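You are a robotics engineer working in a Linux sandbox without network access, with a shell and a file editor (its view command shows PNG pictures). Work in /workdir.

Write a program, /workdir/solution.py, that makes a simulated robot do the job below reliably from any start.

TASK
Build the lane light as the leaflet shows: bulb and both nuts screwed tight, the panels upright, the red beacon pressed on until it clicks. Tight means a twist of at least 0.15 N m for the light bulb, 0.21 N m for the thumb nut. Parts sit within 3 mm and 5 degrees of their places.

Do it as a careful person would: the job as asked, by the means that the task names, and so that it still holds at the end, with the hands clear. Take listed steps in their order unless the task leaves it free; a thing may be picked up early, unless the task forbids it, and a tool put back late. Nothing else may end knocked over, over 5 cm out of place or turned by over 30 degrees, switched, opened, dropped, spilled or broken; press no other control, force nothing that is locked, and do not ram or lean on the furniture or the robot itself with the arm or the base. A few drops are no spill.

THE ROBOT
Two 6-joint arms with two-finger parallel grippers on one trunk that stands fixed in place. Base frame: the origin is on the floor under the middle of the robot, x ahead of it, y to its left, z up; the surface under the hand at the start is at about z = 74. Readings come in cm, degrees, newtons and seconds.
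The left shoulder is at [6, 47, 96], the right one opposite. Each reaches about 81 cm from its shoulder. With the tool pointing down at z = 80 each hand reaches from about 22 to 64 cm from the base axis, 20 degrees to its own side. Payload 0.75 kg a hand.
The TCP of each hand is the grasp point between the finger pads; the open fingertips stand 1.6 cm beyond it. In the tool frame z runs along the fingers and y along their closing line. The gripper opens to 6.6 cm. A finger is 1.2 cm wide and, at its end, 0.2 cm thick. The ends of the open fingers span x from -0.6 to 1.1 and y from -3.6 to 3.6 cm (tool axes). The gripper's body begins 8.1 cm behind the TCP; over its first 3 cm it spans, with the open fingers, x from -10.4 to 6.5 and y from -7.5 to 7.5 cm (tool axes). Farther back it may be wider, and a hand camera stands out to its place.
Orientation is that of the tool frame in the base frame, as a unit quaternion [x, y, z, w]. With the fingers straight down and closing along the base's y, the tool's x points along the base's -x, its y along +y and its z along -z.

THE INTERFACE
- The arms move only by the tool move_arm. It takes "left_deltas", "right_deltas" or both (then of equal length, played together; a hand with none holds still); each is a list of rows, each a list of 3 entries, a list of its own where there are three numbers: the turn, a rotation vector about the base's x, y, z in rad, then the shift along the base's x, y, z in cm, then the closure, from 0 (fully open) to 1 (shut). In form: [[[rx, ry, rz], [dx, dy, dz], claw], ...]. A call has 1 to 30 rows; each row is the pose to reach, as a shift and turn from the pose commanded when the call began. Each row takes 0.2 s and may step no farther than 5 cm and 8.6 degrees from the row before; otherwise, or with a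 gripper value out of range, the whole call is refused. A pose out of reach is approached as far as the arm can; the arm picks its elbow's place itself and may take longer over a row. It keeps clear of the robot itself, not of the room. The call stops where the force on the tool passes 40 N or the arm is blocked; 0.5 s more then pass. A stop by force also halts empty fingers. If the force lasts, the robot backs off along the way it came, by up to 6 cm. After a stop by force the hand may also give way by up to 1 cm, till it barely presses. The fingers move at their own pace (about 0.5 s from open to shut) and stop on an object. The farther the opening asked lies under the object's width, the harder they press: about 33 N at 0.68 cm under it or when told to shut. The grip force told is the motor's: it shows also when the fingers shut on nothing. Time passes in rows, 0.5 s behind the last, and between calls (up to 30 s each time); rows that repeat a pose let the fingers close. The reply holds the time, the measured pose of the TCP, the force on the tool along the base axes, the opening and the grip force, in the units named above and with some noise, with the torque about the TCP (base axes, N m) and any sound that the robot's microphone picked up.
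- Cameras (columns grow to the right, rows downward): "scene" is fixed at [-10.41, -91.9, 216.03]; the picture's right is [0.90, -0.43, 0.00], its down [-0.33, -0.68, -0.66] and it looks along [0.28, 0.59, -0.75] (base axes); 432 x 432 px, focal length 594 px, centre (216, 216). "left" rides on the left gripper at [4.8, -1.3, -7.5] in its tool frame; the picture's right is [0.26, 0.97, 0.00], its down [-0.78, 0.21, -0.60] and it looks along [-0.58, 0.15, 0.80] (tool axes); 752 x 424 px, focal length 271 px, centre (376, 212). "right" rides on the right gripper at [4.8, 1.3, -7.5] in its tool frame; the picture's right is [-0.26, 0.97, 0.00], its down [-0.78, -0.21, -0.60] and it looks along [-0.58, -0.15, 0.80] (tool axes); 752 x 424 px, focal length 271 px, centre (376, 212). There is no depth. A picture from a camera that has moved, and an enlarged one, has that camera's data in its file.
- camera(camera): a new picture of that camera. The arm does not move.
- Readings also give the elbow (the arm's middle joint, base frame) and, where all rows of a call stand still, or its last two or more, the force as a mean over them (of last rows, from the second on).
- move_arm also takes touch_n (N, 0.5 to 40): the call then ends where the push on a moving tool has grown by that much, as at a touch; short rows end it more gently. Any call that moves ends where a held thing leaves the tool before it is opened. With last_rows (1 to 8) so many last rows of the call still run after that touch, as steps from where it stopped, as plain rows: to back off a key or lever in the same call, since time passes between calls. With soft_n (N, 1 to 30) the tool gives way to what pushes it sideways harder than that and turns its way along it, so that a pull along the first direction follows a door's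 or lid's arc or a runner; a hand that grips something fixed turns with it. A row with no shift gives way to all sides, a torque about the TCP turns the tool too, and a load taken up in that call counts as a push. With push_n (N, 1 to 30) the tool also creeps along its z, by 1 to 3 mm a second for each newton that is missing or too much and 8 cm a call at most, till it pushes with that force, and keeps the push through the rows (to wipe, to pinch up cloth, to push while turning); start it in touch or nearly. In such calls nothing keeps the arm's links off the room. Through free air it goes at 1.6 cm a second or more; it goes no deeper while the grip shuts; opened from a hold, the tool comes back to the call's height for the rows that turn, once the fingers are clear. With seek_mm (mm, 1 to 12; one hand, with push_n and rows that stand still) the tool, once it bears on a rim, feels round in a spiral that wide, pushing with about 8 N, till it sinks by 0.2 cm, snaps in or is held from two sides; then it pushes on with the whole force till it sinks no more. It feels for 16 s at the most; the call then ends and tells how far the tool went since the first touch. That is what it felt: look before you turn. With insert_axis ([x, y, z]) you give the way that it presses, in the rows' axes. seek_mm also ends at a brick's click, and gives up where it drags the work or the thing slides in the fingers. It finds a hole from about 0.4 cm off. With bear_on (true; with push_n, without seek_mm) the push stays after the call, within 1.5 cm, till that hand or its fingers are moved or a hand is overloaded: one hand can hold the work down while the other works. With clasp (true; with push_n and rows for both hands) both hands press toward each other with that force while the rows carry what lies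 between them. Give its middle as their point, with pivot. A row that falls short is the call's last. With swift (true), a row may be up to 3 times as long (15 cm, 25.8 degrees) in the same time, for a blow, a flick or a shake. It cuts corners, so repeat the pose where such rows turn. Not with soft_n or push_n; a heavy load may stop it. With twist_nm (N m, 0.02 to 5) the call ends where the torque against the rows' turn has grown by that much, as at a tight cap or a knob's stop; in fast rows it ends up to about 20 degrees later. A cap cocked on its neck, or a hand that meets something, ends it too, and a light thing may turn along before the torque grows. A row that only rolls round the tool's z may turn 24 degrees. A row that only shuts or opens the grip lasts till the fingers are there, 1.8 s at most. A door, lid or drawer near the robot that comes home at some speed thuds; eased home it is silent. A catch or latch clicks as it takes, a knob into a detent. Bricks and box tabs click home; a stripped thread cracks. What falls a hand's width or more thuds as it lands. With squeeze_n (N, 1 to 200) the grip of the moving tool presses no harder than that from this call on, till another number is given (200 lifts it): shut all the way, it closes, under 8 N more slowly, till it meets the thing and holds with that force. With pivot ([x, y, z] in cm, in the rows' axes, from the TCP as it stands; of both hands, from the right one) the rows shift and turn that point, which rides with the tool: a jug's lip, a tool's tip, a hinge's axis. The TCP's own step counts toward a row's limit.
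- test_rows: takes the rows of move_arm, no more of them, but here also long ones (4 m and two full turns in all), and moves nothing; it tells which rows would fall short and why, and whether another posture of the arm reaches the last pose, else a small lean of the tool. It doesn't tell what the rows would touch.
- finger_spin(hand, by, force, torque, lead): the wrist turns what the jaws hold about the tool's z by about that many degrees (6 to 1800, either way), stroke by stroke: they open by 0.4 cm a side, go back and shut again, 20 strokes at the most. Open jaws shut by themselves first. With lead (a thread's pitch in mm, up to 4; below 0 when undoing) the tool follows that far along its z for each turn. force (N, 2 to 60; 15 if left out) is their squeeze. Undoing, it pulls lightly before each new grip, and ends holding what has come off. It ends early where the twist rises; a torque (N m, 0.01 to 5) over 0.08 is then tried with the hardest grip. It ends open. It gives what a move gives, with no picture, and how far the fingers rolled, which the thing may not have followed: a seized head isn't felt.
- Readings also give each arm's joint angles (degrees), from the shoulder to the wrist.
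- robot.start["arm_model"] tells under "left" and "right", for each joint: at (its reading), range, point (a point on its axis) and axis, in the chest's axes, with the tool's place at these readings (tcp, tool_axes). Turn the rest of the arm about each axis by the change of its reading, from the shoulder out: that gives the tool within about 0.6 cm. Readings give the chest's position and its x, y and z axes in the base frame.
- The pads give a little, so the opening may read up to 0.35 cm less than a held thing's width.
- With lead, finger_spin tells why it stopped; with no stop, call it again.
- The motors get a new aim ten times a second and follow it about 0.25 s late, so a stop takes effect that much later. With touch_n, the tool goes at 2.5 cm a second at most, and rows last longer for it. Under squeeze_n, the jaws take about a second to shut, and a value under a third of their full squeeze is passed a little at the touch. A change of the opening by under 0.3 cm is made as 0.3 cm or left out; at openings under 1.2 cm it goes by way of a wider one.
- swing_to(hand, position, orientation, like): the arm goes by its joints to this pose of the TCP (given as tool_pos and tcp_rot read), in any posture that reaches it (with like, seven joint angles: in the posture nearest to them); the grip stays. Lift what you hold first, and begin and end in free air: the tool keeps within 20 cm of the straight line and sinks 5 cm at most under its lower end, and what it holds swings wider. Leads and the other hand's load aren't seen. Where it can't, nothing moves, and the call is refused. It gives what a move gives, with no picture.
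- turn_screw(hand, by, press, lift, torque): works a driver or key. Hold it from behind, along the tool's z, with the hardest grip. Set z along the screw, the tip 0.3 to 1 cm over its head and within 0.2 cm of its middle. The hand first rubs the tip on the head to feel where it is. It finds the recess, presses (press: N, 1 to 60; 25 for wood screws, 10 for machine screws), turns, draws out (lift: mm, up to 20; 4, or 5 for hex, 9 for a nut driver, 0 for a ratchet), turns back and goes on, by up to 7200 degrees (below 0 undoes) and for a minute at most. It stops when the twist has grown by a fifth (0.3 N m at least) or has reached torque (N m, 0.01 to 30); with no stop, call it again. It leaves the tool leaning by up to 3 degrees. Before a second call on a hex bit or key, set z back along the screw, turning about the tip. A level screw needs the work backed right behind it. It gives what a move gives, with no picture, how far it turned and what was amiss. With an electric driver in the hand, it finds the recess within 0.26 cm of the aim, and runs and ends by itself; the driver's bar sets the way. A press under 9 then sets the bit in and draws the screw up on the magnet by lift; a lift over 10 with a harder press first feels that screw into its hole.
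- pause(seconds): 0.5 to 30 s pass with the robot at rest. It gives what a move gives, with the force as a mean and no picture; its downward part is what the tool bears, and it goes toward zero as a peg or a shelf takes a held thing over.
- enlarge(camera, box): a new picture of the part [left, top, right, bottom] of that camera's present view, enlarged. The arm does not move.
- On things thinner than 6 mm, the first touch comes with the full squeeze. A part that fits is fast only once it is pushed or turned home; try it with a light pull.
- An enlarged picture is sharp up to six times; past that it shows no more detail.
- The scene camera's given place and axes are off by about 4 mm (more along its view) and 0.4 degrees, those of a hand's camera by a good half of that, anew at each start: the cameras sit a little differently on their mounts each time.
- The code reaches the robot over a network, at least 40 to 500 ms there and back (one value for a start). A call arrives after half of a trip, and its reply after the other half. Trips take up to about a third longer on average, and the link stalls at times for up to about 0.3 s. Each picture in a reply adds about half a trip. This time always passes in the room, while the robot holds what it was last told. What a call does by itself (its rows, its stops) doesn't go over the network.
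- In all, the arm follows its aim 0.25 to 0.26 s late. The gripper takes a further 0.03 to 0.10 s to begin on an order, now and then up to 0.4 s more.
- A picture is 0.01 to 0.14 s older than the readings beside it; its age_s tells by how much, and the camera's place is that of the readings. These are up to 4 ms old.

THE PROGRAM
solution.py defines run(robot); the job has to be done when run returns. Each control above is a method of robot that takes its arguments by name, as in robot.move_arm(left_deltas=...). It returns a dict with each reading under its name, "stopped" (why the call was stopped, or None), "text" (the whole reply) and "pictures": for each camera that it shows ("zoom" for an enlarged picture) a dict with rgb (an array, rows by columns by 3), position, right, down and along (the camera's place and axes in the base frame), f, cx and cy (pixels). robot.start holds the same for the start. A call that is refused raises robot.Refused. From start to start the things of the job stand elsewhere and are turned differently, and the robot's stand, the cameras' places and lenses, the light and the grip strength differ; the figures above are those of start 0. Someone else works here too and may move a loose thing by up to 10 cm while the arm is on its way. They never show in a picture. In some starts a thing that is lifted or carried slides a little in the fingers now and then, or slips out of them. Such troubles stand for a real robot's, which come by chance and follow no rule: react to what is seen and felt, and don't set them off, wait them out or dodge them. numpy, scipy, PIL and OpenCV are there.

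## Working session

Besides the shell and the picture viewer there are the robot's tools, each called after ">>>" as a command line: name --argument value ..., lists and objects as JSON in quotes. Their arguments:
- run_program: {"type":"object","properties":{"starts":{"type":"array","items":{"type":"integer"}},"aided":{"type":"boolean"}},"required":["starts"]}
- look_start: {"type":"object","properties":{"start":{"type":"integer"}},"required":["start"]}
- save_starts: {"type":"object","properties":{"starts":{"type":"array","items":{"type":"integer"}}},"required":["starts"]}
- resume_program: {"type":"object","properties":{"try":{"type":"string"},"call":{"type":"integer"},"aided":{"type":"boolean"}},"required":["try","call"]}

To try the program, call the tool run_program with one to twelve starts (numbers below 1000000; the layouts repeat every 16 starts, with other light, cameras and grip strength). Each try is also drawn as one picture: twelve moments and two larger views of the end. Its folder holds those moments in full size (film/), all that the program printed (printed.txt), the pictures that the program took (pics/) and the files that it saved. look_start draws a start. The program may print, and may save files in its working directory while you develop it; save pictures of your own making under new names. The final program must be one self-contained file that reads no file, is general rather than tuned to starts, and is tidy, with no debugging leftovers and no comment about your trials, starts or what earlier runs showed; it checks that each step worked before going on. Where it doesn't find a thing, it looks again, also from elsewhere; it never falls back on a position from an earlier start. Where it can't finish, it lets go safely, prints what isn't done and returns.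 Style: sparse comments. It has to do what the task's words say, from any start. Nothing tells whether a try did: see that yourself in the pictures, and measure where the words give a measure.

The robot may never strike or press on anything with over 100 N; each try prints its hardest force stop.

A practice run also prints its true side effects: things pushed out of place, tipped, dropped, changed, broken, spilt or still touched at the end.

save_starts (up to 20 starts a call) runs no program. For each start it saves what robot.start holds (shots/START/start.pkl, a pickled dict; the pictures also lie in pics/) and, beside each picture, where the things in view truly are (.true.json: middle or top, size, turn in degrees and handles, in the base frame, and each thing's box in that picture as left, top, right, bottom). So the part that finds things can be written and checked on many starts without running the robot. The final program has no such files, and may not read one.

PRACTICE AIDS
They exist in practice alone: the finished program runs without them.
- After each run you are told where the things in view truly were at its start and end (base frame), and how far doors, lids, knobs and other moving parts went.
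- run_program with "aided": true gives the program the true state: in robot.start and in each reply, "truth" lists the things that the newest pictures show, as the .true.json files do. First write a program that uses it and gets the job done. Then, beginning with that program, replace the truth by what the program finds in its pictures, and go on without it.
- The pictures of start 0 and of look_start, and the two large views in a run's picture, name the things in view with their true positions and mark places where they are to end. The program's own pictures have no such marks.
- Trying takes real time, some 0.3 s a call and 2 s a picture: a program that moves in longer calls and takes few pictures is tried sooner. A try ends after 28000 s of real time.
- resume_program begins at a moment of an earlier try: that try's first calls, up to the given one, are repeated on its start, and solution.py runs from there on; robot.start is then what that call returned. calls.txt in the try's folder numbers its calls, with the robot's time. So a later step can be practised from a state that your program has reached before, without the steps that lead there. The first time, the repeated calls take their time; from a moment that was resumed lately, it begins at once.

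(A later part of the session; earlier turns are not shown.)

```bash
cd /workdir; cat src/a_geom.py src/b_shape.py src/c_parts.py
```

```text
import copy
import functools
import itertools

import cv2
import numpy as np
from scipy.spatial import ConvexHull
from scipy.spatial.transform import Rotation

TABLE = 74.0
UP = np.array([0.0, 0.0, 1.0])
DOWN = np.diag([-1.0, 1.0, -1.0])
rad, deg, norm = np.radians, np.degrees, np.linalg.norm


# ---------------------------------------------------------------- geometry

def unit(v):
    v = np.asarray(v, float)
    return v / np.maximum(norm(v, axis=-1, keepdims=True), 1e-12)


def rot(v):
    return cv2.Rodrigues(np.asarray(v, float).reshape(3))[0]


def rotvec(R):
    return Rotation.from_matrix(R).as_rotvec()


def rot_x(degrees):
    return rot([rad(degrees), 0, 0])


def rot_y(degrees):
    return rot([0, rad(degrees), 0])


def rot_z(degrees):
    return rot([0, 0, rad(degrees)])


def pose(p=(0, 0, 0), R=None):
    T = np.eye(4)
    T[:3, 3] = p
    if R is not None:
        T[:3, :3] = R
    return T


def flat(x, y, yaw=0.0, z=TABLE):
    return pose((x, y, z), rot_z(yaw))


def inv(T):
    return pose(-T[:3, :3].T @ T[:3, 3], T[:3, :3].T)


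def apply(T, P):
    return np.asarray(P, float) @ T[:3, :3].T + T[:3, 3]


def shifted(T, d):
    return pose(T[:3, 3] + d, T[:3, :3])


def raised(T, h):
    return shifted(T, UP * h)


def turned(T, v, about):
    R = rot(v)
    return pose(about + R @ (T[:3, 3] - about), R @ T[:3, :3])


def nudged(T, x):
    return pose(T[:3, 3] + x[:3], rot(x[3:6]) @ T[:3, :3])


def between(A, B):
    """Shift and turn, in the outer axes, that take pose A to pose B."""
    return np.r_[B[:3, 3] - A[:3, 3], rotvec(B[:3, :3] @ A[:3, :3].T)]


def yaw_of(T):
    return deg(np.arctan2(T[1, 0] - T[0, 1], T[0, 0] + T[1, 1]))


def lean_of(T):
    return deg(np.arccos(np.clip(T[2, 2], -1, 1)))


def wrap(a, period=360.0):
    return (a + period / 2) % period - period / 2


def skew(v):
    return np.array([[0, -v[2], v[1]], [v[2], 0, -v[0]], [-v[1], v[0], 0]])


def lever(d):
    """Carries a small shift and turn over to a point that lies d farther on."""
    return np.block([[np.eye(3), -skew(d)], [np.zeros((3, 3)), np.eye(3)]])


def twice(R):
    return np.kron(np.eye(2), R)


def spread(shift, turn):
    """Covariance of a pose from standard deviations in cm and degrees."""
    return np.diag(np.r_[np.ones(3) * shift, np.ones(3) * rad(turn)] ** 2)
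from a_geom import *


# ---------------------------------------------------------------- shapes

NOTHING, BLUE, GREEN, RED, BRASS, WOOD, WHITE, METAL, DARK, FINGER, GLARE = range(11)


class Shape:
    """A part made of boxes, turned profiles, balls and convex hulls, in its own frame."""

    def __init__(self, boxes=(), turned=(), balls=(), hulls=(), vague=None, glossy=False, detail=99.0):
        self.lo = np.array([b[0] for b in boxes], float).reshape(-1, 3)
        self.hi = np.array([b[1] for b in boxes], float).reshape(-1, 3)
        self.box_paint = np.array([b[2] for b in boxes], int)
        self.bands = np.array([(*xy, *a[:2], *b[:2], b[2]) for xy, profile in turned
                               for a, b in zip(profile, profile[1:])], float).reshape(-1, 7)
        self.balls = balls
        self.hulls = [(ConvexHull(corners), paint) for corners, paint in hulls]
        self.vague, self.glossy, self.detail = vague, glossy, detail
        ends = list(zip(self.lo, self.hi))
        for (x, y), profile in turned:
            r, z = max(p[0] for p in profile), [p[1] for p in profile]
            ends.append(((x - r, y - r, min(z)), (x + r, y + r, max(z))))
        ends += [(np.array(c) - r, np.array(c) + r) for c, r, _ in balls]
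        ends += [(hull.min_bound, hull.max_bound) for hull, _ in self.hulls]
        ends = np.array(ends, float)
        self.middles, self.halves = ends.mean(1), (ends[:, 1] - ends[:, 0]) / 2
        self.corners = np.array(list(itertools.product(*zip(ends.min((0, 1)), ends.max((0, 1))))))
        self.middle = self.corners.mean(0)
        self.radius = norm(self.corners[0] - self.middle)

    def cast(self, eye, rays):
        """Distance to, and paint of, the first surface that each ray meets."""
        depths, paints = [np.full((len(rays), 1), 1e4)], [[NOTHING]]
        rays = np.where(np.abs(rays) < 1e-9, 1e-9, rays)
        if len(self.lo):
            a, b = (self.lo - eye) / rays[:, None], (self.hi - eye) / rays[:, None]
            near, far = np.minimum(a, b).max(2), np.maximum(a, b).min(2)
            depths.append(np.where((near < far) & (near > 0), near, np.inf))
            paints.append(self.box_paint)
        if len(self.bands):
            x, y, r0, z0, r1, z1, paint = self.bands.T
            ex, ey, (dx, dy, dz) = eye[0] - x, eye[1] - y, rays.T[:, :, None]
            level = np.abs(z1 - z0) < 1e-6
            t = (z0 - eye[2]) / dz
            ring = (np.hypot(ex + t * dx, ey + t * dy) - r0) / np.where(level, r1 - r0, 1)
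            best = np.where(level & (ring >= 0) & (ring <= 1) & (t > 0), t, np.inf)
            height = np.where(level, 1, z1 - z0)
            slope = (r1 - r0) / height
            r_eye = r0 + slope * (eye[2] - z0)
            a = dx * dx + dy * dy - (slope * dz) ** 2 + 1e-12
            b = ex * dx + ey * dy - r_eye * slope * dz
            disc = b * b - a * (ex * ex + ey * ey - r_eye ** 2)
            for sign in (-1, 1):
                t = (-b + sign * np.sqrt(np.maximum(disc, 0))) / a
                part = (eye[2] + t * dz - z0) / height
                best = np.where(~level & (disc > 0) & (part >= 0) & (part <= 1) & (t > 0) & (t < best), t, best)
            depths.append(best)
            paints.append(paint)
        for centre, radius, paint in self.balls:
            b = rays @ (np.array(centre) - eye)
            disc = b * b - norm(np.array(centre) - eye) ** 2 + radius ** 2
            depths.append(np.where((disc > 0) & (b > 0), b - np.sqrt(np.abs(disc)), np.inf)[:, None])
            paints.append([paint])
        for hull, paint in self.hulls:
            rate = rays @ hull.equations[:, :3].T + 1e-12
            t = -(hull.equations @ np.r_[eye, 1]) / rate
            near, far = np.where(rate < 0, t, -np.inf).max(1), np.where(rate > 0, t, np.inf).min(1)
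            depths.append(np.where((near < far) & (near > 0), near, np.inf)[:, None])
            paints.append([paint])
        depths = np.hstack(depths)
        depth, paint = depths.min(1), np.concatenate(paints).astype(int)[depths.argmin(1)]
        if self.glossy:
            on_face = np.abs(np.abs(eye[1] + depth * rays[:, 1]) - self.hi[0, 1]) < 1e-6
            paint[on_face & (np.abs(rays[:, 1]) < 0.25)] = GLARE
        return depth, paint

    def outline(self, eye, step):
        """Points and tangents of all edges and contours, `step` radians apart as seen from eye."""
        points, tangents = [], []

        def line(a, b):
            n = int(np.clip(norm(unit(a - eye) - unit(b - eye)) / step, 2, 90))
            points.append(a + np.outer((np.arange(n) + 0.5) / n, b - a))
            tangents.append(np.tile(unit(b - a), (n, 1)))

        def circle(centre, radius, e1, e2):
            n = int(np.clip(6.3 * radius / norm(centre - eye) / step, 14, 120))
            angle = (np.arange(n)[:, None] + 0.3) * 2 * np.pi / n
            points.append(centre + radius * (np.cos(angle) * e1 + np.sin(angle) * e2))
            tangents.append(np.cos(angle) * e2 - np.sin(angle) * e1)

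        for ends in zip(self.lo, self.hi):
            for axis, i, j in itertools.product(range(3), (0, 1), (0, 1)):
                a = ends[0].copy()
                a[axis - 1], a[axis - 2] = ends[i][axis - 1], ends[j][axis - 2]
                b = a.copy()
                b[axis] = ends[1][axis]
                line(a, b)
        for hull, _ in self.hulls:
            facing = hull.equations @ np.r_[eye, 1] > 0
            for face, corner in zip(*np.nonzero(facing[:, None] & ~facing[hull.neighbors])):
                line(*hull.points[np.delete(hull.simplices[face], corner)])
        rims = {(x, y, r, z) for x, y, r0, z0, r1, z1, _ in self.bands for r, z in ((r0, z0), (r1, z1)) if r > 0}
        for x, y, r, z in sorted(rims):
            circle(np.array([x, y, z]), r, *np.eye(3)[:2])
        for x, y, r0, z0, r1, z1, _ in self.bands:
            if abs(z1 - z0) > 0.25:
                r_eye = r0 + (r1 - r0) * (eye[2] - z0) / (z1 - z0)
                off = np.hypot(eye[0] - x, eye[1] - y)
                for side in (-1, 1) if abs(r_eye) < off else ():
                    angle = np.arctan2(eye[1] - y, eye[0] - x) + side * np.arccos(r_eye / off)
                    c, s = np.cos(angle), np.sin(angle)
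                    line(np.array([x + r0 * c, y + r0 * s, z0]), np.array([x + r1 * c, y + r1 * s, z1]))
        for centre, radius, _ in self.balls:
            sight = np.array(centre) - eye
            k = radius ** 2 / (sight @ sight)
            e1 = unit(np.cross(sight, [0.31, 0.57, 0.76]))
            circle(centre - k * sight, radius * np.sqrt(1 - k), e1, np.cross(unit(sight), e1))
        points, tangents = np.vstack(points), np.vstack(tangents)
        keep = ~self.vague(points) if self.vague else slice(None)
        return points[keep], tangents[keep]


def solids(bodies):
    """Centres, axes and half sizes of the boxes round (shape, pose) pairs."""
    return (np.vstack([apply(T, shape.middles) for shape, T in bodies]),
            np.vstack([np.tile(T[:3, :3].T, (len(shape.middles), 1, 1)) for shape, T in bodies]),
            np.vstack([shape.halves for shape, T in bodies]))


def clearance(a, b, enough=4.0):
    """Least gap between two sets of boxes, by their separating axes."""
    offset = b[0] - a[0][:, None]
    outside = np.maximum(np.abs(np.einsum("mkx,nmx->nmk", b[1], offset)) - b[2], 0)
    i, j = np.nonzero(norm(outside, axis=2) < norm(a[2], axis=1)[:, None] + enough)
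    if not len(i):
        return enough
    axes = np.hstack([a[1][i], b[1][j], np.cross(a[1][i][:, :, None], b[1][j][:, None]).reshape(-1, 9, 3)])
    gaps = np.abs(np.einsum("pkx,px->pk", axes, offset[i, j]))
    for boxes, k in ((a, i), (b, j)):
        gaps -= (np.abs(axes @ boxes[1][k].transpose(0, 2, 1)) * boxes[2][k][:, None]).sum(2)
    length = norm(axes, axis=2)
    return min(enough, np.where(length > 1e-3, gaps / (length + 1e-9), -1e3).max(1).min())
from b_shape import *


# ---------------------------------------------------------------- the kit and the robot

PLATE, POST_TOP, STUD_TOP, SOCKET_TOP = 3.0, 11.0, 12.65, 2.45
ROOF_TOP, KNOB_TOP = POST_TOP + 0.6, POST_TOP + 2.4
PANEL_HEIGHT = 10.9
STUDS = [(-5.5, 8.5), (5.5, -8.5)]
SLOTS = [pose((0, y, 0.5), rot_x(2.7)) for y in (-6.75, -2.25, 2.25, 6.75)]
GLOBE = 5.55
JAWS = 6.6
TIP = np.array([0.35, 0.0, 1.63])


def slab(half_x, half_y, bottom, top, paint, x=0.0, y=0.0):
    return (x - half_x, y - half_y, bottom), (x + half_x, y + half_y, top), paint


def chamfered(P):
    on_top = (P[:, 2] > POST_TOP - 0.3) & (P[:, 2] < POST_TOP + 0.01)
    return on_top & (np.abs(P[:, 0]) < 6) & (np.abs(P[:, 1]) < 9) | (P[:, 2] < -0.55)


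class Kind:
    """A sort of part: its shape, its look, how it rests on the table and where it is gripped."""

    def __init__(self, name, shape, paint, period, patch=(0, 0, 0, 0), rest=pose(), width=0.0, grip=0.0, depth=0.0):
        self.name, self.shape, self.paint, self.period, self.rest = name, shape, paint, period, rest
        self.anchor, self.size = np.array(patch[:3], float), patch[3]
        self.width, self.grip, self.depth = width, grip, depth

    def resting(self, x, y, yaw):
        return flat(x, y, yaw) @ self.rest

    def settled(self, T):
        """The resting pose that is nearest to T."""
        return self.resting(*T[:2, 3], yaw_of(T) if self.rest[2, 2] > 0.9 else deg(np.arctan2(T[1, 2], T[0, 2])))


def panel(name, half, paint):
    shape = Shape([slab(half, 0.2, 0, PANEL_HEIGHT, paint)], glossy=True)
    return Kind(name, shape, paint, 180, width=0.4, grip=PANEL_HEIGHT - 1.3, depth=1.0)


LAMP = Kind("base", Shape(
    [slab(6.2, 9.2, -0.8, 0, BLUE), slab(3.8, 12.5, -PLATE, 0.4 - PLATE, METAL)] +
    [slab(1.0, 1.0, 0, POST_TOP, BLUE, x, y) for x in (-5.2, 5.2) for y in (-8.2, 8.2)],
    [((0, 0), [(1.97, 0), (1.97, SOCKET_TOP, WHITE), (1.345, SOCKET_TOP, WHITE), (1.345, 0.4, DARK), (0, 0.4, DARK)])] +
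    [(xy, [(0.3, POST_TOP), (0.3, STUD_TOP - 0.1, METAL), (0.2, STUD_TOP, METAL), (0, STUD_TOP, METAL)]) for xy in STUDS],
    vague=chamfered), BLUE, 180, (0, 0, 1, 8), pose(UP * PLATE))
ROOF = Kind("roof", Shape(
    [slab(6.7, 9.7, 0, 0.6, BLUE)],
    [((0, 0), [(1.785, 0.6), (1.785, 2.2, WHITE), (1.585, 2.4, WHITE), (0, 2.4, WHITE)])] +
    [(xy, [(0.395, 0.605), (0, 0.605, DARK)]) for xy in STUDS]), BLUE, 180, (0, 0, 0.5, 7.5), width=3.55, grip=1.65, depth=0.65)
BULB = Kind("bulb", Shape(
    turned=[((0, 0), [(0, -GLOBE), (0.85, -GLOBE, METAL), (1.29, -5.09, METAL), (1.29, -3.3, METAL), (1.31, -3.29, WHITE),
                      (1.425, -2.35, WHITE), (1.875, -1.25, WHITE)])],
    balls=[((0, 0, 0), 2.25, WHITE)]), WHITE, 0, (0, 0, 0, 2.25), pose(UP * 2.25, rot_y(79)), width=4.5, depth=0.8)
NUT = Kind("thumb nut", Shape(
    turned=[((0, 0), [(0.32, 0.4), (1.38, 0.4, BRASS), (1.38, 1.5, BRASS), (0.32, 1.5, BRASS), (0.32, 0.4, DARK)])]),
    BRASS, 0, (0, 0, 1, 1.3), width=2.75, grip=1.05, depth=0.55)
BEACON = Kind("beacon", Shape(
    turned=[((0, 0), [(2.4, 0), (2.4, 3.05, RED), (2.08, 4.08, RED), (1.4, 4.6, RED), (0, 4.9, RED)])], detail=8),
    RED, 0, (0, 0, 2.3, 2.4), width=4.8, grip=1.9, depth=0.9)
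HOLDER = Kind("bulb holder", Shape(
    [slab(3, 3, 0, 0.3, WOOD)],
    [((0, 0), [(2.4, 0.3), (2.4, 1.98, WOOD), (1.4, 1.98, WOOD), (1.4, 0.31, DARK), (0, 0.31, DARK)])]), WOOD, 90, (0, 0, 0.8, 3))
SIDE, NUMBER = panel("side panel", 4.65, GREEN), panel("number panel", 7.65, WHITE)
PANELS = [SIDE, SIDE, NUMBER, NUMBER]
RACK = Kind("panel rack", Shape([slab(6, 8.75, 0, 2, METAL)]), GREEN, 360)
FULL_RACK = Kind("panel rack", Shape(
    [slab(6, 8.75, 0, 2, METAL)], hulls=[(apply(T, kind.shape.corners), kind.paint) for kind, T in zip(PANELS, SLOTS)]),
    GREEN, 360, (0, -4.8, 6.7, 4.5))

HAND = Shape([((-2.7, -7.6, -10.1), (2.5, 7.6, -7.0), FINGER), ((-4.2, -2.2, -13.5), (1.8, 2.2, -10), FINGER),
              ((-11.2, -3, -13.6), (-4.2, 3, -9.6), FINGER), ((2.5, -2.4, -9.3), (6.4, 2.4, -6.7), FINGER)])
WRIST = Shape([((-3.8, -2.9, -22), (1.9, 2.9, -13.3), FINGER)])
UPPER_ARM, FOREARM = Shape([slab(4, 3.8, -3, 33, FINGER)]), Shape([slab(3.4, 2.9, -3, 31.8, FINGER)])


def finger_boxes(gap):
    steps = [(1.63, 0.9, -0.35, 1.0, 0.45), (0.9, -0.3, -0.8, 1.25, 1.0), (-0.3, -2, -1.4, 1.6, 1.8), (-2, -8.1, -2.2, 2.8, 2.6)]
    return Shape([((x0, min(ys), z0), (x1, max(ys), z1), FINGER) for z1, z0, x0, x1, thick in steps
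                  for ys in ((gap / 2, gap / 2 + thick), (-gap / 2, -gap / 2 - thick))])


def finger_hulls(gap, paint=FINGER, grow=0.0):
    inner, outer = 0.53 - grow / 2, 2.56 + grow
    tip = [(x, y, TIP[2] + grow) for x in (0.87 + grow, -0.13 - grow) for y in (-grow / 2, 0.16 + grow)]
    tip += [(x, y, -3.7) for x in (1.91 + grow, -2.05 - grow) for y in (inner, outer)]
    knuckle = [(x + grow * np.sign(x), y, z) for y in (inner, outer)
               for x, z in ((1.85, -3.6), (2.5, -4.8), (2.8, -5.4), (2.4, -8), (-2.2, -8), (-1.6, -3.6))]
    return Shape(hulls=[((np.array(c) + [0, gap / 2, 0]) * [1, side, 1], paint) for c in (tip, knuckle) for side in (-1, 1)],
                 vague=lambda P: P[:, 2] < -2.2)


def within(across, height, lean, yaw):
    return np.r_[across, across, height, rad([lean, lean, yaw])]


class Thread:
    """How a part is screwed on: its pitch in cm, the fingers' squeeze in N, and the twist in N m that ends it."""

    def __init__(self, pitch, squeeze, twist):
        self.pitch, self.squeeze, self.twist = pitch, squeeze, twist


class Seat:
    """A place for a part on a target (or on the table). The part enters `mouth` above its home, and rests `rest` above it."""

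    def __init__(self, target, home, mouth=0.0, rest=0.0, tip=((0, 0, 0),), tolerance=within(0.3, 0.3, 2, 3)):
        self.target, self.home, self.mouth, self.rest = target, home, mouth, rest
        self.tip, self.tolerance = np.array(tip, float), tolerance

    def at(self, height=0.0):
        return raised(self.target.pose @ self.home if self.target else self.home, height)

    def holds(self, thing):
        return thing.parent is self.target and norm((thing.T - self.home)[:3, 3] * [1, 1, 0.2]) < 1

    def bears(self, thing, rest):
        """Whether a part stands upright in this seat, no higher than `rest`."""
        T = inv(self.home) @ thing.T
        return self.holds(thing) and norm(T[:2, 3]) < 0.45 and T[2, 3] < rest + 0.25 and lean_of(T) < 5

    def early(self, rest):
        """The same seat, for a part that is let go higher up and slides home."""
        return Seat(self.target, self.home, self.mouth, rest, self.tip, self.tolerance)


def slot(kind, target, home, mouth):
    half = kind.shape.halves[0, 0]
    return Seat(target, home, mouth, 0, [(-half, 0, 0), (half, 0, 0)], within(0.1, 0.3, 1, 0.6))
```

```bash
cd /workdir; cat src/d_vision.py src/e_kin.py src/f_belief.py
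```

```text
from c_parts import *


# ---------------------------------------------------------------- pictures

GAMMA = 2.2
BLEED = 0.28
HUES = {BLUE: 0, GREEN: 1, RED: 2, BRASS: 3, WOOD: 3, DARK: 4}


def hues(rgb):
    """How blue, green, red, yellow and dark each white-balanced colour is."""
    r, g, b = np.moveaxis(rgb, -1, 0)
    return np.stack([(b - np.maximum(r, 0.8 * g)) / (b + r + 14), (g - np.maximum(r, 0.9 * b)) / (g + r + 14),
                     (r - np.maximum(g, b)) / (r + g + 14), (0.5 * (r + g) - b) / (0.5 * (r + g) + b + 14),
                     -0.6 * np.log(r + g + b + 30)], -1)


def painted(rgb, paint):
    blue, green, red, yellow, dark = np.moveaxis(hues(rgb), -1, 0)
    return {BLUE: blue > 0.2, GREEN: green > 0.1, RED: (red > 0.25) & (rgb[..., 1] < 1.5 * rgb[..., 2] + 10),
            BRASS: (yellow > 0.24) & (red < 0.2), WOOD: (yellow > 0.12) & (yellow < 0.4) & (red > 0.05) & (red < 0.25),
            WHITE: (np.ptp(rgb, axis=-1) < 0.25 * rgb.mean(-1)) & (rgb.mean(-1) > 60)}[paint]


def balance(rgb):
    """Channel gains that make the table a neutral grey."""
    pixels = rgb[::3, ::3].reshape(-1, 3).astype(float) + 1
    light = pixels.mean(1)
    plain = (np.ptp(pixels, axis=1) < 0.3 * light) & (light > 0.55 * np.percentile(light, 90))
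    grey = np.median(pixels[plain] if plain.sum() > 50 else pixels, axis=0)
    return grey.mean() / grey


class Picture:
    def __init__(self, data, gains):
        rgb = data["rgb"] * gains
        rgb *= 140 / (np.percentile(rgb[::3, ::3].max(2), 80) + 1)
        self.linear = cv2.GaussianBlur((rgb / 128).astype(np.float32) ** GAMMA, (0, 0), 0.7)
        self.f, self.centre = float(data["f"]), np.array([data["cx"], data["cy"]], float)
        self.size = np.array(self.linear.shape[1::-1])
        axes = np.array([data["right"], data["down"], data["along"]], float).T
        self.told = pose(data["position"], Rotation.from_matrix(axes).as_matrix())

    def shrunk(self, k):
        small, k = copy.copy(self), int(max(1, k))
        small.f, small.centre, small.size = self.f / k, self.centre / k, self.size // k
        small.linear = cv2.resize(self.linear[:small.size[1] * k, :small.size[0] * k], small.size.tolist(),
                                  interpolation=cv2.INTER_AREA)
        return small

    def pixel(self, P):
        return self.centre + self.f * P[..., :2] / np.maximum(P[..., 2:], 0.1)

    def ray(self, uv):
        xy = (np.asarray(uv, float) - self.centre) / self.f
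        return unit(np.concatenate([xy, np.ones_like(xy[..., :1])], -1))

    def within(self, uv, margin=0):
        return ((uv > margin) & (uv < self.size - margin)).all(-1)

    def colour(self, uv):
        grid = (uv - 0.5).astype(np.float32).reshape(len(uv), -1, 2)
        linear = cv2.remap(self.linear, grid, None, cv2.INTER_LINEAR, borderMode=cv2.BORDER_REPLICATE)
        return 128 * linear.reshape(uv.shape[:-1] + (3,)) ** (1 / GAMMA)

    @property
    def rgb(self):
        return 128 * self.linear ** (1 / GAMMA)


def cast(bodies, rays):
    """First hit of camera rays among (shape, pose in the camera) pairs: distance, paint, index."""
    depth, paint, owner = np.full(len(rays), 1e4), np.full(len(rays), NOTHING), np.full(len(rays), -1)
    for n, (shape, T) in enumerate(bodies):
        middle = apply(T, shape.middle)
        near = np.nonzero(middle @ middle - np.maximum(rays @ middle, 0) ** 2 < shape.radius ** 2)[0]
        if len(near):
            d, p = shape.cast(inv(T)[:3, 3], rays[near] @ T[:3, :3])
            first = d < depth[near]
            depth[near[first]], paint[near[first]], owner[near[first]] = d[first], p[first], n
    return depth, paint, owner


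class Edges:
    """The edges of one part that a picture should show, with the paints on their two sides."""

    def __init__(self, picture, shape, T, others=(), spacing=5.0, clear=3.0):
        self.picture = picture
        points, tangents = shape.outline(inv(T)[:3, 3], spacing / picture.f)
        P = apply(T, points)
        uv = picture.pixel(P)
        along = picture.pixel(apply(T, points + 0.01 * tangents)) - uv
        keep = picture.within(uv, 4) & (P[:, 2] > 2) & (norm(along, axis=1) > 0.0012 * picture.f / norm(P, axis=1))
        points, P, uv, normal = points[keep], P[keep], uv[keep], unit(along[keep])[:, ::-1] * [1, -1]
        bodies = [(shape, T), *others]
        sides = np.array([-clear, -0.3, 0.3, clear])
        probes = picture.ray(uv + sides[:, None, None] * normal).reshape(-1, 3)
        depth, paint, owner = (a.reshape(4, -1) for a in cast(bodies, probes))
        far = norm(P, axis=1)
        own = ((owner[1:3] == 0) & (depth[1:3] < far + 1.5)).any(0)
        keep = own & (paint[1] != paint[2]) & (paint[0] != paint[3]) & (paint != FINGER).all(0)
        keep &= (cast(bodies, unit(P))[0] > far - 0.25) & ((owner[1:3] == 0) & (paint[1:3] != GLARE)).any(0)
        self.points, self.normal, self.paints = points[keep], normal[keep], paint[1:3, keep].T
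        self.wanted = np.zeros((len(self.points), 5))
        for paint, channel in HUES.items():
            self.wanted[:, channel] += 1.0 * (self.paints[:, 1] == paint) - (self.paints[:, 0] == paint)
        self.tinted = np.abs(self.wanted).sum(1) > 0

    def strength(self, uv, offsets):
        """How well the picture shows each edge (0 to 1) when it is moved by these pixel offsets."""
        at = uv[:, None] + offsets
        a, b = (self.picture.colour(at + s * self.normal[:, None]) for s in (-2.5, 2.5))
        tint = np.einsum("nok,nk->no", hues(b) - hues(a), self.wanted) / 0.35
        light = np.abs(np.log((b.sum(-1) + 30) / (a.sum(-1) + 30))) / 0.2
        return np.where(self.tinted[:, None], np.clip(tint, 0, 1), 0.6 * np.clip(light, 0, 1)) * self.picture.within(at)

    def search(self, T, reach):
        """The three likeliest places of each edge along its normal, and their weights."""
        self.uv = self.picture.pixel(apply(T, self.points))
        steps = np.arange(-int(reach) - 4, int(reach) + 5.0)
        profile = self.picture.colour(self.uv[:, None] + steps[:, None] * self.normal[:, None])
        linear = (profile / 128) ** GAMMA
        slope = norm(linear[:, 2:] - linear[:, :-2], axis=2)
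        left, mid, right = slope[:, 1:-3], slope[:, 2:-2], slope[:, 3:-1]
        tint = hues(profile)
        tint = np.einsum("nok,nk->no", tint[:, 6:] + tint[:, 5:-1] - tint[:, :-6] - tint[:, 1:-5], self.wanted) / 2
        light = norm(profile[:, 4:-2] - profile[:, 2:-4], axis=2) / (norm(profile[:, 3:-3], axis=2) + 25)
        score = np.where(self.tinted[:, None], np.clip((tint - 0.1) / 0.25, 0, 1) * np.clip(light / 0.06, 0, 1),
                         0.7 * np.clip((light - 0.022) / 0.06, 0, 1))
        score = score * (mid >= left) * (mid > right) * (1 + 0.05 * light)
        offset = steps[3:-3] + np.clip(0.5 * (left - right) / np.minimum(left + right - 2 * mid, -1e-6), -0.5, 0.5)
        offset -= BLEED * self.wanted[:, :4].sum(1, keepdims=True)
        best = np.argsort(-score, axis=1)[:, :3]
        self.found, self.score = np.take_along_axis(offset, best, 1), np.take_along_axis(score, best, 1)

    def misfit(self, T, scale):
        """Residuals in pixels, robust weights, and the Jacobian for a nudge of T."""
        P = apply(T, self.points)
        error = ((self.picture.pixel(P) - self.uv) * self.normal).sum(1)[:, None] - self.found
        weight = self.score / (1 + (error / scale) ** 2) ** 2
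        pick = np.arange(len(P)), weight.argmax(1)
        grad = np.c_[self.normal, -(self.normal * P[:, :2]).sum(1) / P[:, 2]] * self.picture.f / P[:, 2:]
        return error[pick], weight[pick], np.c_[grad, np.cross(P - T[:3, 3], grad)]


class Fit:
    def __init__(self, T, info=np.zeros((6, 6)), count=0, shown=0, surprise=0.0):
        self.T, self.info, self.count, self.shown, self.surprise = T, info, count, shown, surprise
        self.share, self.merit = count / max(shown, 1), count - 0.5 * shown - 0.3 * surprise
        self.good = self.share > 0.6 and count >= 14 and surprise < 40


def fit(picture, shape, T, mean, prior, others, reaches):
    """Pose of a part in the camera, starting from T; `prior` is the information matrix about `mean`."""
    for reach in reaches:
        edges = Edges(picture, shape, T, others, spacing=7.0 if reach > 5 else 5.0)
        if len(edges.points) < 5:
            return Fit(T)
        edges.search(T, reach)
        for shrink in (0.7, 0.55, 0.45, 0.4, 0.4):
            error, weight, J = edges.misfit(T, reach * shrink)
            weight = weight / (0.6 * reach) ** 2
            info = (J.T * weight) @ J
            T = nudged(T, -np.linalg.solve(info + prior, (J.T * weight) @ error + prior @ between(mean, T)))
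    good, offset = (np.abs(error) < 1.3) & (weight > 0.01), between(mean, T)
    return Fit(T, info, int(good.sum()), len(good), offset @ prior @ offset)


def slide(picture, shape, T, others, reach, tries=3):
    """Scores and pixel offsets, of up to `reach`, at which the part's edges match best."""
    edges = Edges(picture, shape, T, others, spacing=8.0)
    if len(edges.points) < 6:
        return []
    grid = np.arange(-(reach // 2), reach // 2 + 1) * 2.0
    offsets = np.stack(np.meshgrid(grid, grid), -1).reshape(-1, 2)
    score, found = edges.strength(picture.pixel(apply(T, edges.points)), offsets).mean(0), []
    for _ in range(tries):
        if score.max() > 0:
            found.append((score.max(), offsets[score.argmax()]))
            score[norm(offsets - found[-1][1], axis=1) < 5] = -1
    return found


def locate(picture, shape, T, S, others):
    """The best fit of a part that is expected at T with covariance S, from several beginnings."""
    middle, prior = apply(T, shape.middle), np.linalg.inv(S)
    far = norm(middle)
    picture = picture.shrunk(picture.f / far / shape.detail)
    across = np.eye(3) - np.outer(middle, middle) / far ** 2
    doubt = max(np.trace(across @ (L @ S @ L.T)[:3, :3]) for L in map(lever, shape.corners @ T[:3, :3].T)) ** 0.5
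    reach, starts = 2.5 * doubt * picture.f / far, [T]
    if reach > 7:
        small = picture.shrunk(min(reach / 14, picture.f * shape.radius / far / 30))
        uv = small.pixel(middle)
        for _, offset in slide(small, shape, T, others, min(reach * small.f / picture.f, 50)):
            starts.append(turned(T, np.cross(small.ray(uv), small.ray(uv + offset)), np.zeros(3)))
        starts = [fit(small, shape, start, T, prior, others, (9, 5)).T for start in starts]
    best = max((fit(picture, shape, start, T, prior, others, (6, 4, 2.5)) for start in starts), key=lambda f: f.merit)
    rng = np.random.default_rng(0)
    for _ in range(10):
        if not 0.3 < best.share < 0.93:
            break
        jolt = np.linalg.cholesky(np.linalg.inv(prior / 2 + best.info / (5 * best.count))) @ rng.normal(size=6)
        best = max(best, fit(picture, shape, nudged(best.T, jolt), T, prior, others, (10, 6, 4, 2.5)), key=lambda f: f.merit)
    return best


def coated(picture, kind, T, others):
    """The share of a part's visible surface that has its paint; all of it where little is visible."""
    shape = kind.shape
    rays = unit(apply(T, shape.middle) + shape.radius * np.random.default_rng(0).uniform(-1, 1, (1500, 3)))
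    _, paint, owner = cast([(shape, T), *others], rays)
    uv = picture.pixel(rays[(owner == 0) & (paint == kind.paint)])
    uv, whole = uv[picture.within(uv)], (cast([(shape, T)], rays)[1] == kind.paint).sum()
    return painted(picture.colour(uv), kind.paint).mean() if len(uv) > 0.3 * whole else 1.0
from d_vision import *


# ---------------------------------------------------------------- kinematics

JOINTS = [0, 1, 3, 4, 5, 6]
LONGEST = 59.9


class Chain:
    """Forward and inverse kinematics of one arm, with angles in degrees."""

    def __init__(self, model, chest):
        at = np.array(model["at"])[JOINTS]
        self.limits = np.array(model["range"])[JOINTS]
        self.axes = unit(np.array(model["axis"])[JOINTS])
        self.points = np.array(model["point"])[JOINTS] + chest
        self.tool = pose(np.array(model["tcp"]) + chest, Rotation.from_matrix(np.array(model["tool_axes"]).T).as_matrix())
        self.tool, self.axes, self.points = self.frames(-at)
        self.axes = np.round(self.axes)
        self.tool[:3, :3] = np.round(self.tool[:3, :3])
        self.shoulder = self.points[1]
        self.points[:, 1] = self.tool[1, 3] = self.shoulder[1]
        self.points[0, 0] = self.shoulder[0]
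        self.points[[3, 5], 0] = self.tool[0, 3] = self.points[4, 0]
        self.upper, self.fore = (self.points[b] - self.points[a] for a, b in ((1, 2), (2, 4)))
        self.hand = norm(self.tool[:3, 3] - self.points[4])

    def frames(self, q):
        """The tool's pose, and each joint's axis and a point on it."""
        R, p, axes, points = np.eye(3), np.zeros(3), [], []
        for axis, point, angle in zip(self.axes, self.points, rad(q)):
            axes.append(R @ axis)
            points.append(R @ point + p)
            R = R @ rot(axis * angle)
            p = points[-1] - R @ point
        return pose(p, R) @ self.tool, np.array(axes), np.array(points)

    def forward(self, q):
        return self.frames(q)[0]

    def jacobian(self, q, point):
        _, axes, points = self.frames(q)
        return rad(np.hstack([np.cross(axes, point - points), axes]).T)

    def weight(self, q):
        """Gravity's torque on each joint, in N m."""
        T, axes, points = self.frames(q)
        masses = [(points[[1, 2]].mean(0), 0.8, 2), (points[[2, 4]].mean(0), 0.75, 4),
                  (0.55 * points[4] + 0.45 * T[:3, 3] - 0.8 * T[:3, 0], 0.85, 6)]
        return sum(-0.0981 * kg * np.cross(axes, p - points)[:, 2] * (np.arange(6) < n) for p, kg, n in masses)

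    def solve(self, T):
        """Elbow-up joint angles for one tool pose or a stack of them, and the degrees left to the nearest limit."""
        wrist = T[..., :3, 3] - self.hand * T[..., :3, 2] - self.shoulder
        d, a, b = norm(wrist, axis=-1), norm(self.upper), norm(self.fore)
        heading = np.arctan2(wrist[..., 1], wrist[..., 0])
        rise = np.arcsin(wrist[..., 2] / d) + np.arccos(np.clip((a * a + d * d - b * b) / (2 * a * d), -1, 1))
        bend = np.pi - np.arccos(np.clip((a * a + b * b - d * d) / (2 * a * b), -1, 1))
        shoulder = np.arctan2(self.upper[2], self.upper[0]) - rise
        pitch = np.arctan2(self.fore[2], self.fore[0]) - (rise - bend)
        R = Rotation.from_euler("ZY", np.stack([heading, pitch], -1).reshape(-1, 2)).inv().as_matrix()
        R = R.reshape(T[..., :3, :3].shape) @ T[..., :3, :3]
        s = self.axes[0, 2]
        q = deg(np.stack([s * heading, shoulder, pitch - shoulder, s * np.arctan2(R[..., 1, 2], R[..., 0, 2]),
                          np.arccos(np.clip(R[..., 2, 2], -1, 1)), s * np.arctan2(R[..., 2, 1], -R[..., 2, 0])], -1))
        room = np.minimum(q - self.limits[:, 0], self.limits[:, 1] - q).min(-1) - 4
        return q, np.minimum.reduce([room, q[..., 4] - 15, 8 * (LONGEST - d), 3 * (d - 22)])

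    def links(self, q):
        T, axes, points = self.frames(q)
        bodies = [(HAND, T), (WRIST, turned(T, -rad(q[5]) * axes[5], points[5]))]
        for shape, a, b in ((UPPER_ARM, 1, 2), (FOREARM, 2, 4)):
            z = unit(points[b] - points[a])
            bodies.append((shape, pose(points[a], np.array([np.cross(axes[1], z), axes[1], z]).T)))
        return bodies
from e_kin import *


# ---------------------------------------------------------------- belief

class Belief:
    """An extended Kalman filter over the errors of all poses, cameras and joint readings."""

    def __init__(self):
        self.P, self.members = np.zeros((0, 0)), []

    def enrol(self, member, covariance):
        n = len(self.P)
        self.P = np.pad(self.P, (0, len(covariance)))
        self.P[n:, n:] = covariance
        self.members.append(member)
        return slice(n, len(self.P))

    def update(self, J, S, offset, info):
        PJ = self.P @ J.T
        step = PJ @ np.linalg.solve(S, offset)
        self.P -= PJ @ np.linalg.solve(np.eye(6) + info @ S, info) @ PJ.T
        self.P = (self.P + self.P.T) / 2
        for member in self.members:
            member.absorb(step[member.slot])


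class Body:
    """An uncertain pose, in the base frame or in that of a parent."""

    def __init__(self, belief, parent=None, T=pose(), covariance=np.zeros((6, 6))):
        self.belief, self.parent, self.T = belief, parent, T
        self.slot = belief.enrol(self, covariance)

    def absorb(self, step):
        self.T = nudged(self.T, step)

    def put(self, parent, T, covariance):
        self.parent, self.T, P = parent, T, self.belief.P
        P[self.slot] = 0
        P[:, self.slot] = 0
        P[self.slot, self.slot] = covariance

    def loosen(self, covariance):
        self.belief.P[self.slot, self.slot] += covariance

    @property
    def pose(self):
        return self.parent.pose @ self.T if self.parent else self.T

    def jacobian(self):
        above = self.parent.pose if self.parent else pose()
        J = np.zeros((6, len(self.belief.P)))
        J[:, self.slot] = twice(above[:3, :3])
        return J + lever(above[:3, :3] @ self.T[:3, 3]) @ self.parent.jacobian() if self.parent else J


def relative(a, b):
    """Pose of b in the frame of a, and its Jacobian for the filter."""
    A, B = a.pose, b.pose
    return inv(A) @ B, twice(A[:3, :3].T) @ (b.jacobian() - lever(B[:3, 3] - A[:3, 3]) @ a.jacobian())


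def on_table(shift, yaw):
    return spread([shift, shift, 0.02], [0.15, 0.15, yaw])


class Thing(Body):
    def __init__(self, belief, kind):
        super().__init__(belief)
        self.kind, self.known, self.fitted = kind, False, False

    def absorb(self, step):
        spin = self.T[:3, 2] * (self.T[:3, 2] @ step[3:]) * (self.kind.period == 0)
        super().absorb(step - np.r_[0, 0, 0, spin])

    def lay(self, T, shift=0.5, yaw=5.0):
        self.put(None, T, on_table(shift, yaw))
        self.known = True

    @property
    def carried(self):
        return getattr(self.parent, "held", None) is self

    def give(self, amount):
        """The covariance of the ways in which it can have moved, where it is."""
        if self.parent is None:
            return on_table(0.3 * amount, 2.5 * amount)
        if not self.carried:
            return spread(0.1 * amount, amount)
        covariance, arm = spread(np.array([0.15, 0.02, 0.15]) * amount, np.array([0.4, 2, 0.4]) * amount), self.T[:3, 3] - TIP + UP * self.kind.depth
        covariance[3:, 3:] += np.outer(self.T[:3, 2], self.T[:3, 2]) * rad(1.5 * amount * (self.kind not in PANELS)) ** 2
        return lever(arm) @ covariance @ lever(arm).T


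class Eye(Body):
    def __init__(self, belief, name, data, arm=None):
        self.name, self.arm, self.gains = name, arm, balance(data["rgb"])
        self.plain = Picture(data, self.gains)
        self.mount = inv(arm.pose) @ self.plain.told if arm else self.plain.told
        super().__init__(belief, arm, self.mount, spread(0.22, 0.22) if arm else spread(0.6, 0.4))
```

```bash
cd /workdir; cat src/g_arm.py src/h_sight.py
```

```text
from f_belief import *


# ---------------------------------------------------------------- arms

FRICTION = np.array([0.10, 0.10, 0.10, 0.11, 0.18, 0.10])
SAG = np.array([0.0, 0.146, 0.17, 0.6, 0.0, 0.0])
OFFSETS = np.array([0.6, 0.6, 1.1, 1.7, 1.1, 1.8])
FLEX = np.array([0.0, 0.1, 0.3, 0.3, 0.3, 0.0])
PLAY = np.array([0.12, 0.08, 0.10, 0.20, 0.15, 0.20])
SUBSETS = np.array(list(itertools.product((0.0, 1.0), repeat=6)))


class Trouble(Exception):
    """A step that did not work and may be tried again."""


class Arm:
    """One arm. Its true pose is its reading plus joint offsets, flex and play, which the filter learns."""

    def __init__(self, robot, belief, name):
        start = robot.start
        self.robot, self.belief, self.name = robot, belief, name
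        self.side = 1 if name == "left" else -1
        self.chain = Chain(start["arm_model"][name], np.array(start["chest position"]))
        self.errors, self.claw, self.held, self.heard = np.zeros(18), 0.0, None, ""
        self.slot = belief.enrol(self, np.diag(np.r_[OFFSETS, FLEX, PLAY] ** 2))
        self.q, self.failures = None, []
        self.note(start)
        self.command = self.holding(self.q)
        self.eye = Eye(belief, name, start["pictures"][name], self)

    def absorb(self, step):
        self.errors = self.errors + step
        self.pose = self.chain.forward(self.q + self.bend(self.q))

    def bend(self, q):
        return self.errors[:6] + self.errors[6:12] * self.chain.weight(q) + self.errors[12:]

    def jacobian(self):
        J, joints = np.zeros((6, len(self.belief.P))), self.chain.jacobian(self.q, self.pose[:3, 3])
        J[:, self.slot] = np.hstack([joints, joints * self.chain.weight(self.q), joints])
        return J

    def note(self, reply):
        self.gap, self.force = reply[self.name + "_finger_gap"], np.array(reply[self.name + "_ft_force"])
        self.torque = np.array(reply[self.name + "_wrist_torque"])
        q = np.array(reply[self.name + "_joint angles"])[JOINTS]
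        place = self.chain.forward(q)[:3, 3]
        J = self.chain.jacobian(q, place)[:3]
        self.sense(q + J.T @ np.linalg.solve(J @ J.T + 0.7 * np.eye(3), reply[self.name + "_tool_pos"] - place))

    def sense(self, q):
        if self.q is not None:
            moved = np.abs(q - self.q)
            self.forget(np.exp(-moved / 25 - moved.max() / 60))
        self.q = q
        self.absorb(0)

    def forget(self, kept):
        """Lets the play of the joints take new values."""
        play, P = np.arange(self.slot.stop - 6, self.slot.stop), self.belief.P
        P[play] *= kept[:, None]
        P[:, play] *= kept
        P[play, play] += (1 - kept ** 2) * PLAY ** 2
        self.errors[12:] *= kept

    def aim(self, T):
        """Joint readings that bring the true tool to T."""
        q = self.chain.solve(T)[0]
        return q - self.bend(q - self.errors[:6])

    def bodies(self, q=None, gap=None):
        links = self.chain.links(self.q + self.bend(self.q) if q is None else q)
        return links + [(finger_boxes(self.gap if gap is None else gap), links[0][1])]

    def holding(self, q):
        """The joint command that just bears the arm's weight at q."""
        return q - SAG * self.chain.weight(q)

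    def friction(self, q):
        return FRICTION + 0.1 * np.abs(self.chain.weight(q))

    @property
    def slack(self):
        return self.command - self.holding(self.q)

    def send(self, commands, **options):
        """One call through these joint commands."""
        rows = [between(self.chain.forward(self.command), self.chain.forward(c)) for c in commands]
        rows = [[d[3:].tolist(), d[:3].tolist(), float(self.claw)] for d in rows]
        reply = self.robot.move_arm(**{self.name + "_deltas": rows}, **options)
        self.note(reply)
        self.heard += "".join(line for line in reply["text"].splitlines() if line.startswith("heard"))
        self.command = self.q if reply["stopped"] else commands[-1]
        if self.held and self.gap < 0.4 * self.held.kind.width:
            thing, self.held = self.held, None
            thing.put(None, thing.pose, on_table(3, 30))
            thing.known = False
            raise Trouble(f"the {thing.kind.name} slipped out of the fingers")
        return reply

    def follow(self, path, step=3.0, touching=False, ease=1.0, **options):
        """Goes through joint readings, leading each joint by its friction. Returns the last reply."""
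        rows, q, slack = [], self.q, self.slack
        for goal in path:
            band = self.friction(goal)
            lead = np.where(np.abs(goal - q) > 0.02, np.sign(goal - q) * band, np.clip(slack, -band, band))
            lead = np.where(lead * slack < 0, slack + ease * (lead - slack), lead)
            move = between(self.chain.forward(q), self.chain.forward(goal))
            n = int(max(norm(move[:3]) / step, deg(norm(move[3:])) / 5.5, np.abs(goal - q).max() / 5)) + 1
            rows += [(q + (goal - q) * k / n, slack + (lead - slack) * min(1, k / 2 + (n < 2))) for k in range(1, n + 1)]
            q, slack = goal, lead
        for i in range(0, len(rows), 30):
            before = self.q
            reply = self.send([self.holding(q) + lead for q, lead in rows[i:i + 30]], **options)
            if reply["stopped"]:
                break
        if not touching and not reply["stopped"]:
            sliding = (np.sign(lead) * (self.q - before) > 0.15) & (np.abs(lead) >= band)
            self.command = self.command + np.where(sliding, 0.4 * (lead - self.slack), 0)
            self.command = self.holding(self.q) + np.clip(self.slack, -1.1 * band, 1.1 * band)
        return reply

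    def straight(self, goal, step=1.5, **options):
        start, shift = self.pose, between(self.pose, goal)
        n = int(max(norm(shift[:3]) / step, deg(norm(shift[3:])) / 5)) + 1
        return self.follow([self.aim(nudged(start, shift * k / n)) for k in range(1, n + 1)], **options)

    def settle(self, goal, point, tolerance, tries=10):
        """Brings a point of the tool and the tool's turn within tolerance, reversing as few joints as it can."""
        for _ in range(tries):
            now = self.pose @ pose(point)
            error = between(now, goal @ pose(point)) / tolerance
            if np.abs(error).max() < 1:
                return True
            J = self.chain.jacobian(self.q, now[:3, 3]) / tolerance[:, None]
            Js = J * SUBSETS[:, None]
            moves = np.linalg.solve(Js.transpose(0, 2, 1) @ Js + 0.02 * np.eye(6), (error @ Js)[..., None])[..., 0]
            scatter = SUBSETS * (0.02 + 0.2 * np.abs(np.sign(moves) * self.friction(self.q) - self.slack))
            cost = ((moves @ J.T - error) ** 2).sum(1) + ((scatter * norm(J, axis=0)) ** 2).sum(1)
            cost[0] = np.inf
            if self.follow([self.q + moves[cost.argmin()]], ease=0.85)["stopped"]:
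                raise Trouble("the hand met something")
        return False

    def shake(self, strength):
        """Jiggles the joints about their command, less and less, so that friction lets go."""
        amplitude = strength * (self.friction(self.q) + [0.3, 0.0, 0.15, 0.5, 0.5, 0.5])
        phases = np.arange(10)[:, None] * np.pi * np.array([0.5, 1, 1, 1, 0.5, 1]) + [0, 0, np.pi, 0, np.pi / 2, 0]
        return self.send([*(self.command + amplitude * np.cos(phases) * np.linspace(1.2, 0.5, 10)[:, None]), self.command])

    def relax(self):
        self.send([self.holding(self.q)] * 2)

    def grip(self, gap, squeeze=200):
        """Opens the fingers to this gap, or with 0 shuts them with at most this force."""
        self.claw = float(np.clip(1 - gap / JAWS, 0, 1))
        return self.send([self.command] * 3, squeeze_n=squeeze)
from g_arm import *


# ---------------------------------------------------------------- sight

BENCH = np.array([[15.0, -58.0], [82.0, 62.0]])
FINEST = 27  # pixels per cm


class Sight:
    """The cameras, and what is known of the arms and the things."""

    def __init__(self, robot):
        self.robot, self.belief = robot, Belief()
        self.arms = [Arm(robot, self.belief, name) for name in ("left", "right")]
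        self.scene = Eye(self.belief, "scene", robot.start["pictures"]["scene"])
        kinds = [LAMP, RACK, HOLDER, ROOF, BEACON, BULB, NUT, NUT, *PANELS]
        self.things = [Thing(self.belief, kind) for kind in kinds]
        self.lamp, self.rack, self.holder, self.roof, self.beacon, self.bulb = self.things[:6]
        self.nuts, self.panels = self.things[6:8], self.things[8:]
        self.cup = Seat(self.holder, pose(UP * (0.3 + GLOBE)), 1.7, 0, [-UP * GLOBE], within(0.1, 0.3, 1.5, 9))
        self.parked, self.bench, self.furniture = set(), BENCH, []

    def shoot(self, eye, points=None, pad=1.5):
        """A picture, enlarged round the given points; None if they are out of view."""
        box, size = None, eye.plain.size
        if points is not None:
            P = apply(inv(eye.pose), points)
            uv, pad = eye.plain.pixel(P), pad * eye.plain.f / max(P[:, 2].min(), 3)
            lo, hi = np.maximum(uv.min(0) - pad, 0), np.minimum(uv.max(0) + pad, size)
            if (hi - lo < 2.2 * pad).any() and not eye.plain.within(uv).any():
                return None
            part = max(((hi - lo) / size).max(), 1 / 6, eye.plain.f / (FINEST * max(P[:, 2].mean(), 3)))
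            corner = np.clip((lo + hi - part * size) / 2, 0, size * (1 - part))
            box = np.r_[corner, corner + part * size].tolist() if part < 0.8 else None
        if box:
            return Picture(self.robot.enlarge(camera=eye.name, box=box)["pictures"]["zoom"], eye.gains)
        return Picture(self.robot.camera(camera=eye.name)["pictures"][eye.name], eye.gains)

    def blockers(self, eye, thing):
        bodies = [(t.kind.shape, t.pose) for t in self.things if t.known and t is not thing]
        for arm in self.arms:
            bodies += [(finger_hulls(arm.gap, grow=0.1), arm.pose)] if arm is eye.arm else arm.bodies()
        return [(shape, inv(eye.pose) @ T) for shape, T in bodies]

    def expected(self, eye, picture, body, shape):
        T, J = relative(eye, body)
        middle = apply(T, shape.middle)
        far = norm(middle)
        S = J @ self.belief.P @ J.T + spread(0.012 + 0.0002 * far, 0.08)
        S[:3, :3] += np.outer(middle, middle) * (0.002 + 0.3 * far / (picture.f * shape.radius)) ** 2
        return T, J, S

    def match(self, eye, picture, body, shape, others):
        """Fits a body's edges within what the filter allows, without changing the filter."""
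        T, _, S = self.expected(eye, picture, body, shape)
        return locate(picture, shape, T, S, others)

    def learn(self, eye, picture, body, shape, found):
        T, J, S = self.expected(eye, picture, body, shape)
        self.belief.update(J, S, between(T, found.T), found.info)

    def measure(self, eye, picture, thing):
        if picture is None:
            return Fit(None)
        shape, others = thing.kind.shape, self.blockers(eye, thing)
        found = self.match(eye, picture, thing, shape, others)
        if found.share < 0.8 and found.shown > 40:
            trusted = self.belief.P.copy()
            if thing is self.lamp or thing.fitted:
                self.belief.P *= 9
            else:
                thing.loosen(thing.give(4))
            wider = self.match(eye, picture, thing, shape, others)
            if wider.good and wider.count > 1.15 * found.count and wider.share > 0.7:
                found = wider
            else:
                self.belief.P = trusted
        if found.good:
            self.learn(eye, picture, thing, shape, found)
        return found

    def look(self, eye, things, points=None, pad=1.5):
        """Measures these things, in this order, in a new picture."""
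        picture = self.shoot(eye, points, pad)
        return [self.measure(eye, picture, thing) for thing in things]

    def outline(self, thing):
        return apply(thing.pose, thing.kind.shape.corners)

    def calibrate(self, arm):
        """Finds how the hand's camera sits, from the fingertips."""
        for gap in (0.6, 3.0):
            arm.grip(gap)
            picture = self.shoot(arm.eye, apply(arm.pose, [(0, -2, 1.6), (0, 2, 1.6), (0, 0, -1)]), 1.0)
            fingers = finger_hulls(arm.gap, DARK)
            found = self.match(arm.eye, picture, arm, fingers, ())
            if found.good:
                self.learn(arm.eye, picture, arm, fingers, found)

    def spots(self, eye, picture, thing, kind, near):
        """Places on the table, the likeliest first, where a patch of the kind's paint and size stands out."""
        hidden = np.zeros(picture.size[::-1], np.uint8)
        for shape, T in self.blockers(eye, thing):
            for middle, half in zip(shape.middles, shape.halves) if not shape.hulls else ():
                P = apply(T, middle + half * np.array(list(itertools.product((-1, 1), repeat=3))))
                if P[:, 2].min() > 3:
                    cv2.fillConvexPoly(hidden, cv2.convexHull(picture.pixel(P).astype(np.int32)), 1)
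        axes = [np.arange(lo, hi, np.clip(kind.size / 3, 0.6, 1.5)) for lo, hi in BENCH.T]
        places = np.stack(np.meshgrid(*axes, apply(kind.resting(0, 0, 0), kind.anchor)[2]), -1).reshape(-1, 3)
        P = apply(inv(eye.pose), places)
        keep = picture.within(picture.pixel(P)) & (P[:, 2] > 5)
        places, P, angle = places[keep], P[keep], np.arange(12)[:, None] * np.pi / 6
        if not len(P):
            return []
        e1 = unit(np.cross(P, [0, 1, 0]))
        ring = kind.size * (np.cos(angle) * e1[:, None] + np.sin(angle) * np.cross(unit(P), e1)[:, None])
        uvs = [picture.pixel(P[:, None] + k * ring) for k in (np.resize([0.7, 0.45], 12)[:, None], 1.4)]
        inner, outer = (picture.colour(uv) for uv in uvs)
        cells = [np.clip(uv.astype(int), 0, picture.size - 1) for uv in uvs]
        seen = picture.within(uvs[0]) & (hidden[cells[0][..., 1], cells[0][..., 0]] == 0)
        inside = painted(inner, kind.paint)
        if kind.paint == WHITE:
            seen &= painted(outer, WHITE) | ~inside
            votes = np.where(inside, np.clip(np.log((inner.sum(-1) + 9) / (outer.sum(-1) + 9)) / 0.2, -1, 1), -1)
        else:
            votes = 1.0 * inside - 0.6 * painted(outer, kind.paint) * (hidden[cells[1][..., 1], cells[1][..., 0]] == 0)
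        score, found = (votes * seen).sum(1) / np.maximum(seen.sum(1), 8), []
        if near is not None:
            score *= np.where(norm(places - near, axis=1) < 15, 1, 0.6)
        while score.max() > (0.1 if kind is FULL_RACK else 0.22) and len(found) < 4:
            found.append(places[score.argmax()])
            score[norm(places - found[-1], axis=1) < 1.5 + 1.2 * kind.size] = 0
        return found

    def find(self, eye, picture, thing, near=None):
        """Searches a picture for a thing that rests on the table."""
        kind, thing.known = FULL_RACK if thing is self.rack else thing.kind, False
        shape, best = kind.shape, None
        yaws = np.arange(0, 360 if kind is BULB else kind.period or 1, 10 if shape.radius > 8 else 15)
        for place in self.spots(eye, picture, thing, kind, near):
            doubt = 1.0 + 0.6 * kind.size
            close = self.shoot(eye, place[None], norm(shape.corners - kind.anchor, axis=1).max() + doubt / 2)
            camera, others, tries = eye.pose, self.blockers(eye, thing), []
            far = norm(place - camera[:3, 3])
            small = close.shrunk(close.f / far * shape.radius / 36)
            for yaw in yaws:
                T = kind.resting(0, 0, yaw)
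                T = shifted(T, place - apply(T, kind.anchor))
                for score, offset in slide(small, shape, inv(camera) @ T, others, doubt * small.f / far, 1):
                    ray = camera[:3, :3] @ small.ray(small.pixel(apply(inv(camera), place)) + offset)
                    tries.append((score, shifted(T, camera[:3, 3] + ray * (place[2] - camera[2, 3]) / ray[2] - place)))
            for _, T in sorted(tries, key=lambda t: -t[0])[:4]:
                thing.put(None, T, on_table(0.8, 7))
                found = self.match(eye, close, thing, shape, others)
                whole = len(Edges(close, shape, found.T).points)
                merit = found.share * min(1, found.shown / (0.6 * whole + 1)) ** 0.5
                if found.good and merit > (best[0] if best else 0.62) and coated(close, kind, found.T, others) > 1.35 - merit:
                    best = merit, camera @ found.T, close
                if best and best[0] > 0.88:
                    break
            if best and best[0] > 0.72:
                break
        if best:
            thing.lay(kind.settled(best[1]), 0.8, 7)
            found = self.match(eye, best[2], thing, shape, self.blockers(eye, thing))
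            thing.loosen(spread([20, 20, 0.15 * (thing is self.lamp)], [0, 0, 20]))
            self.learn(eye, best[2], thing, shape, found)
        return bool(best)
```

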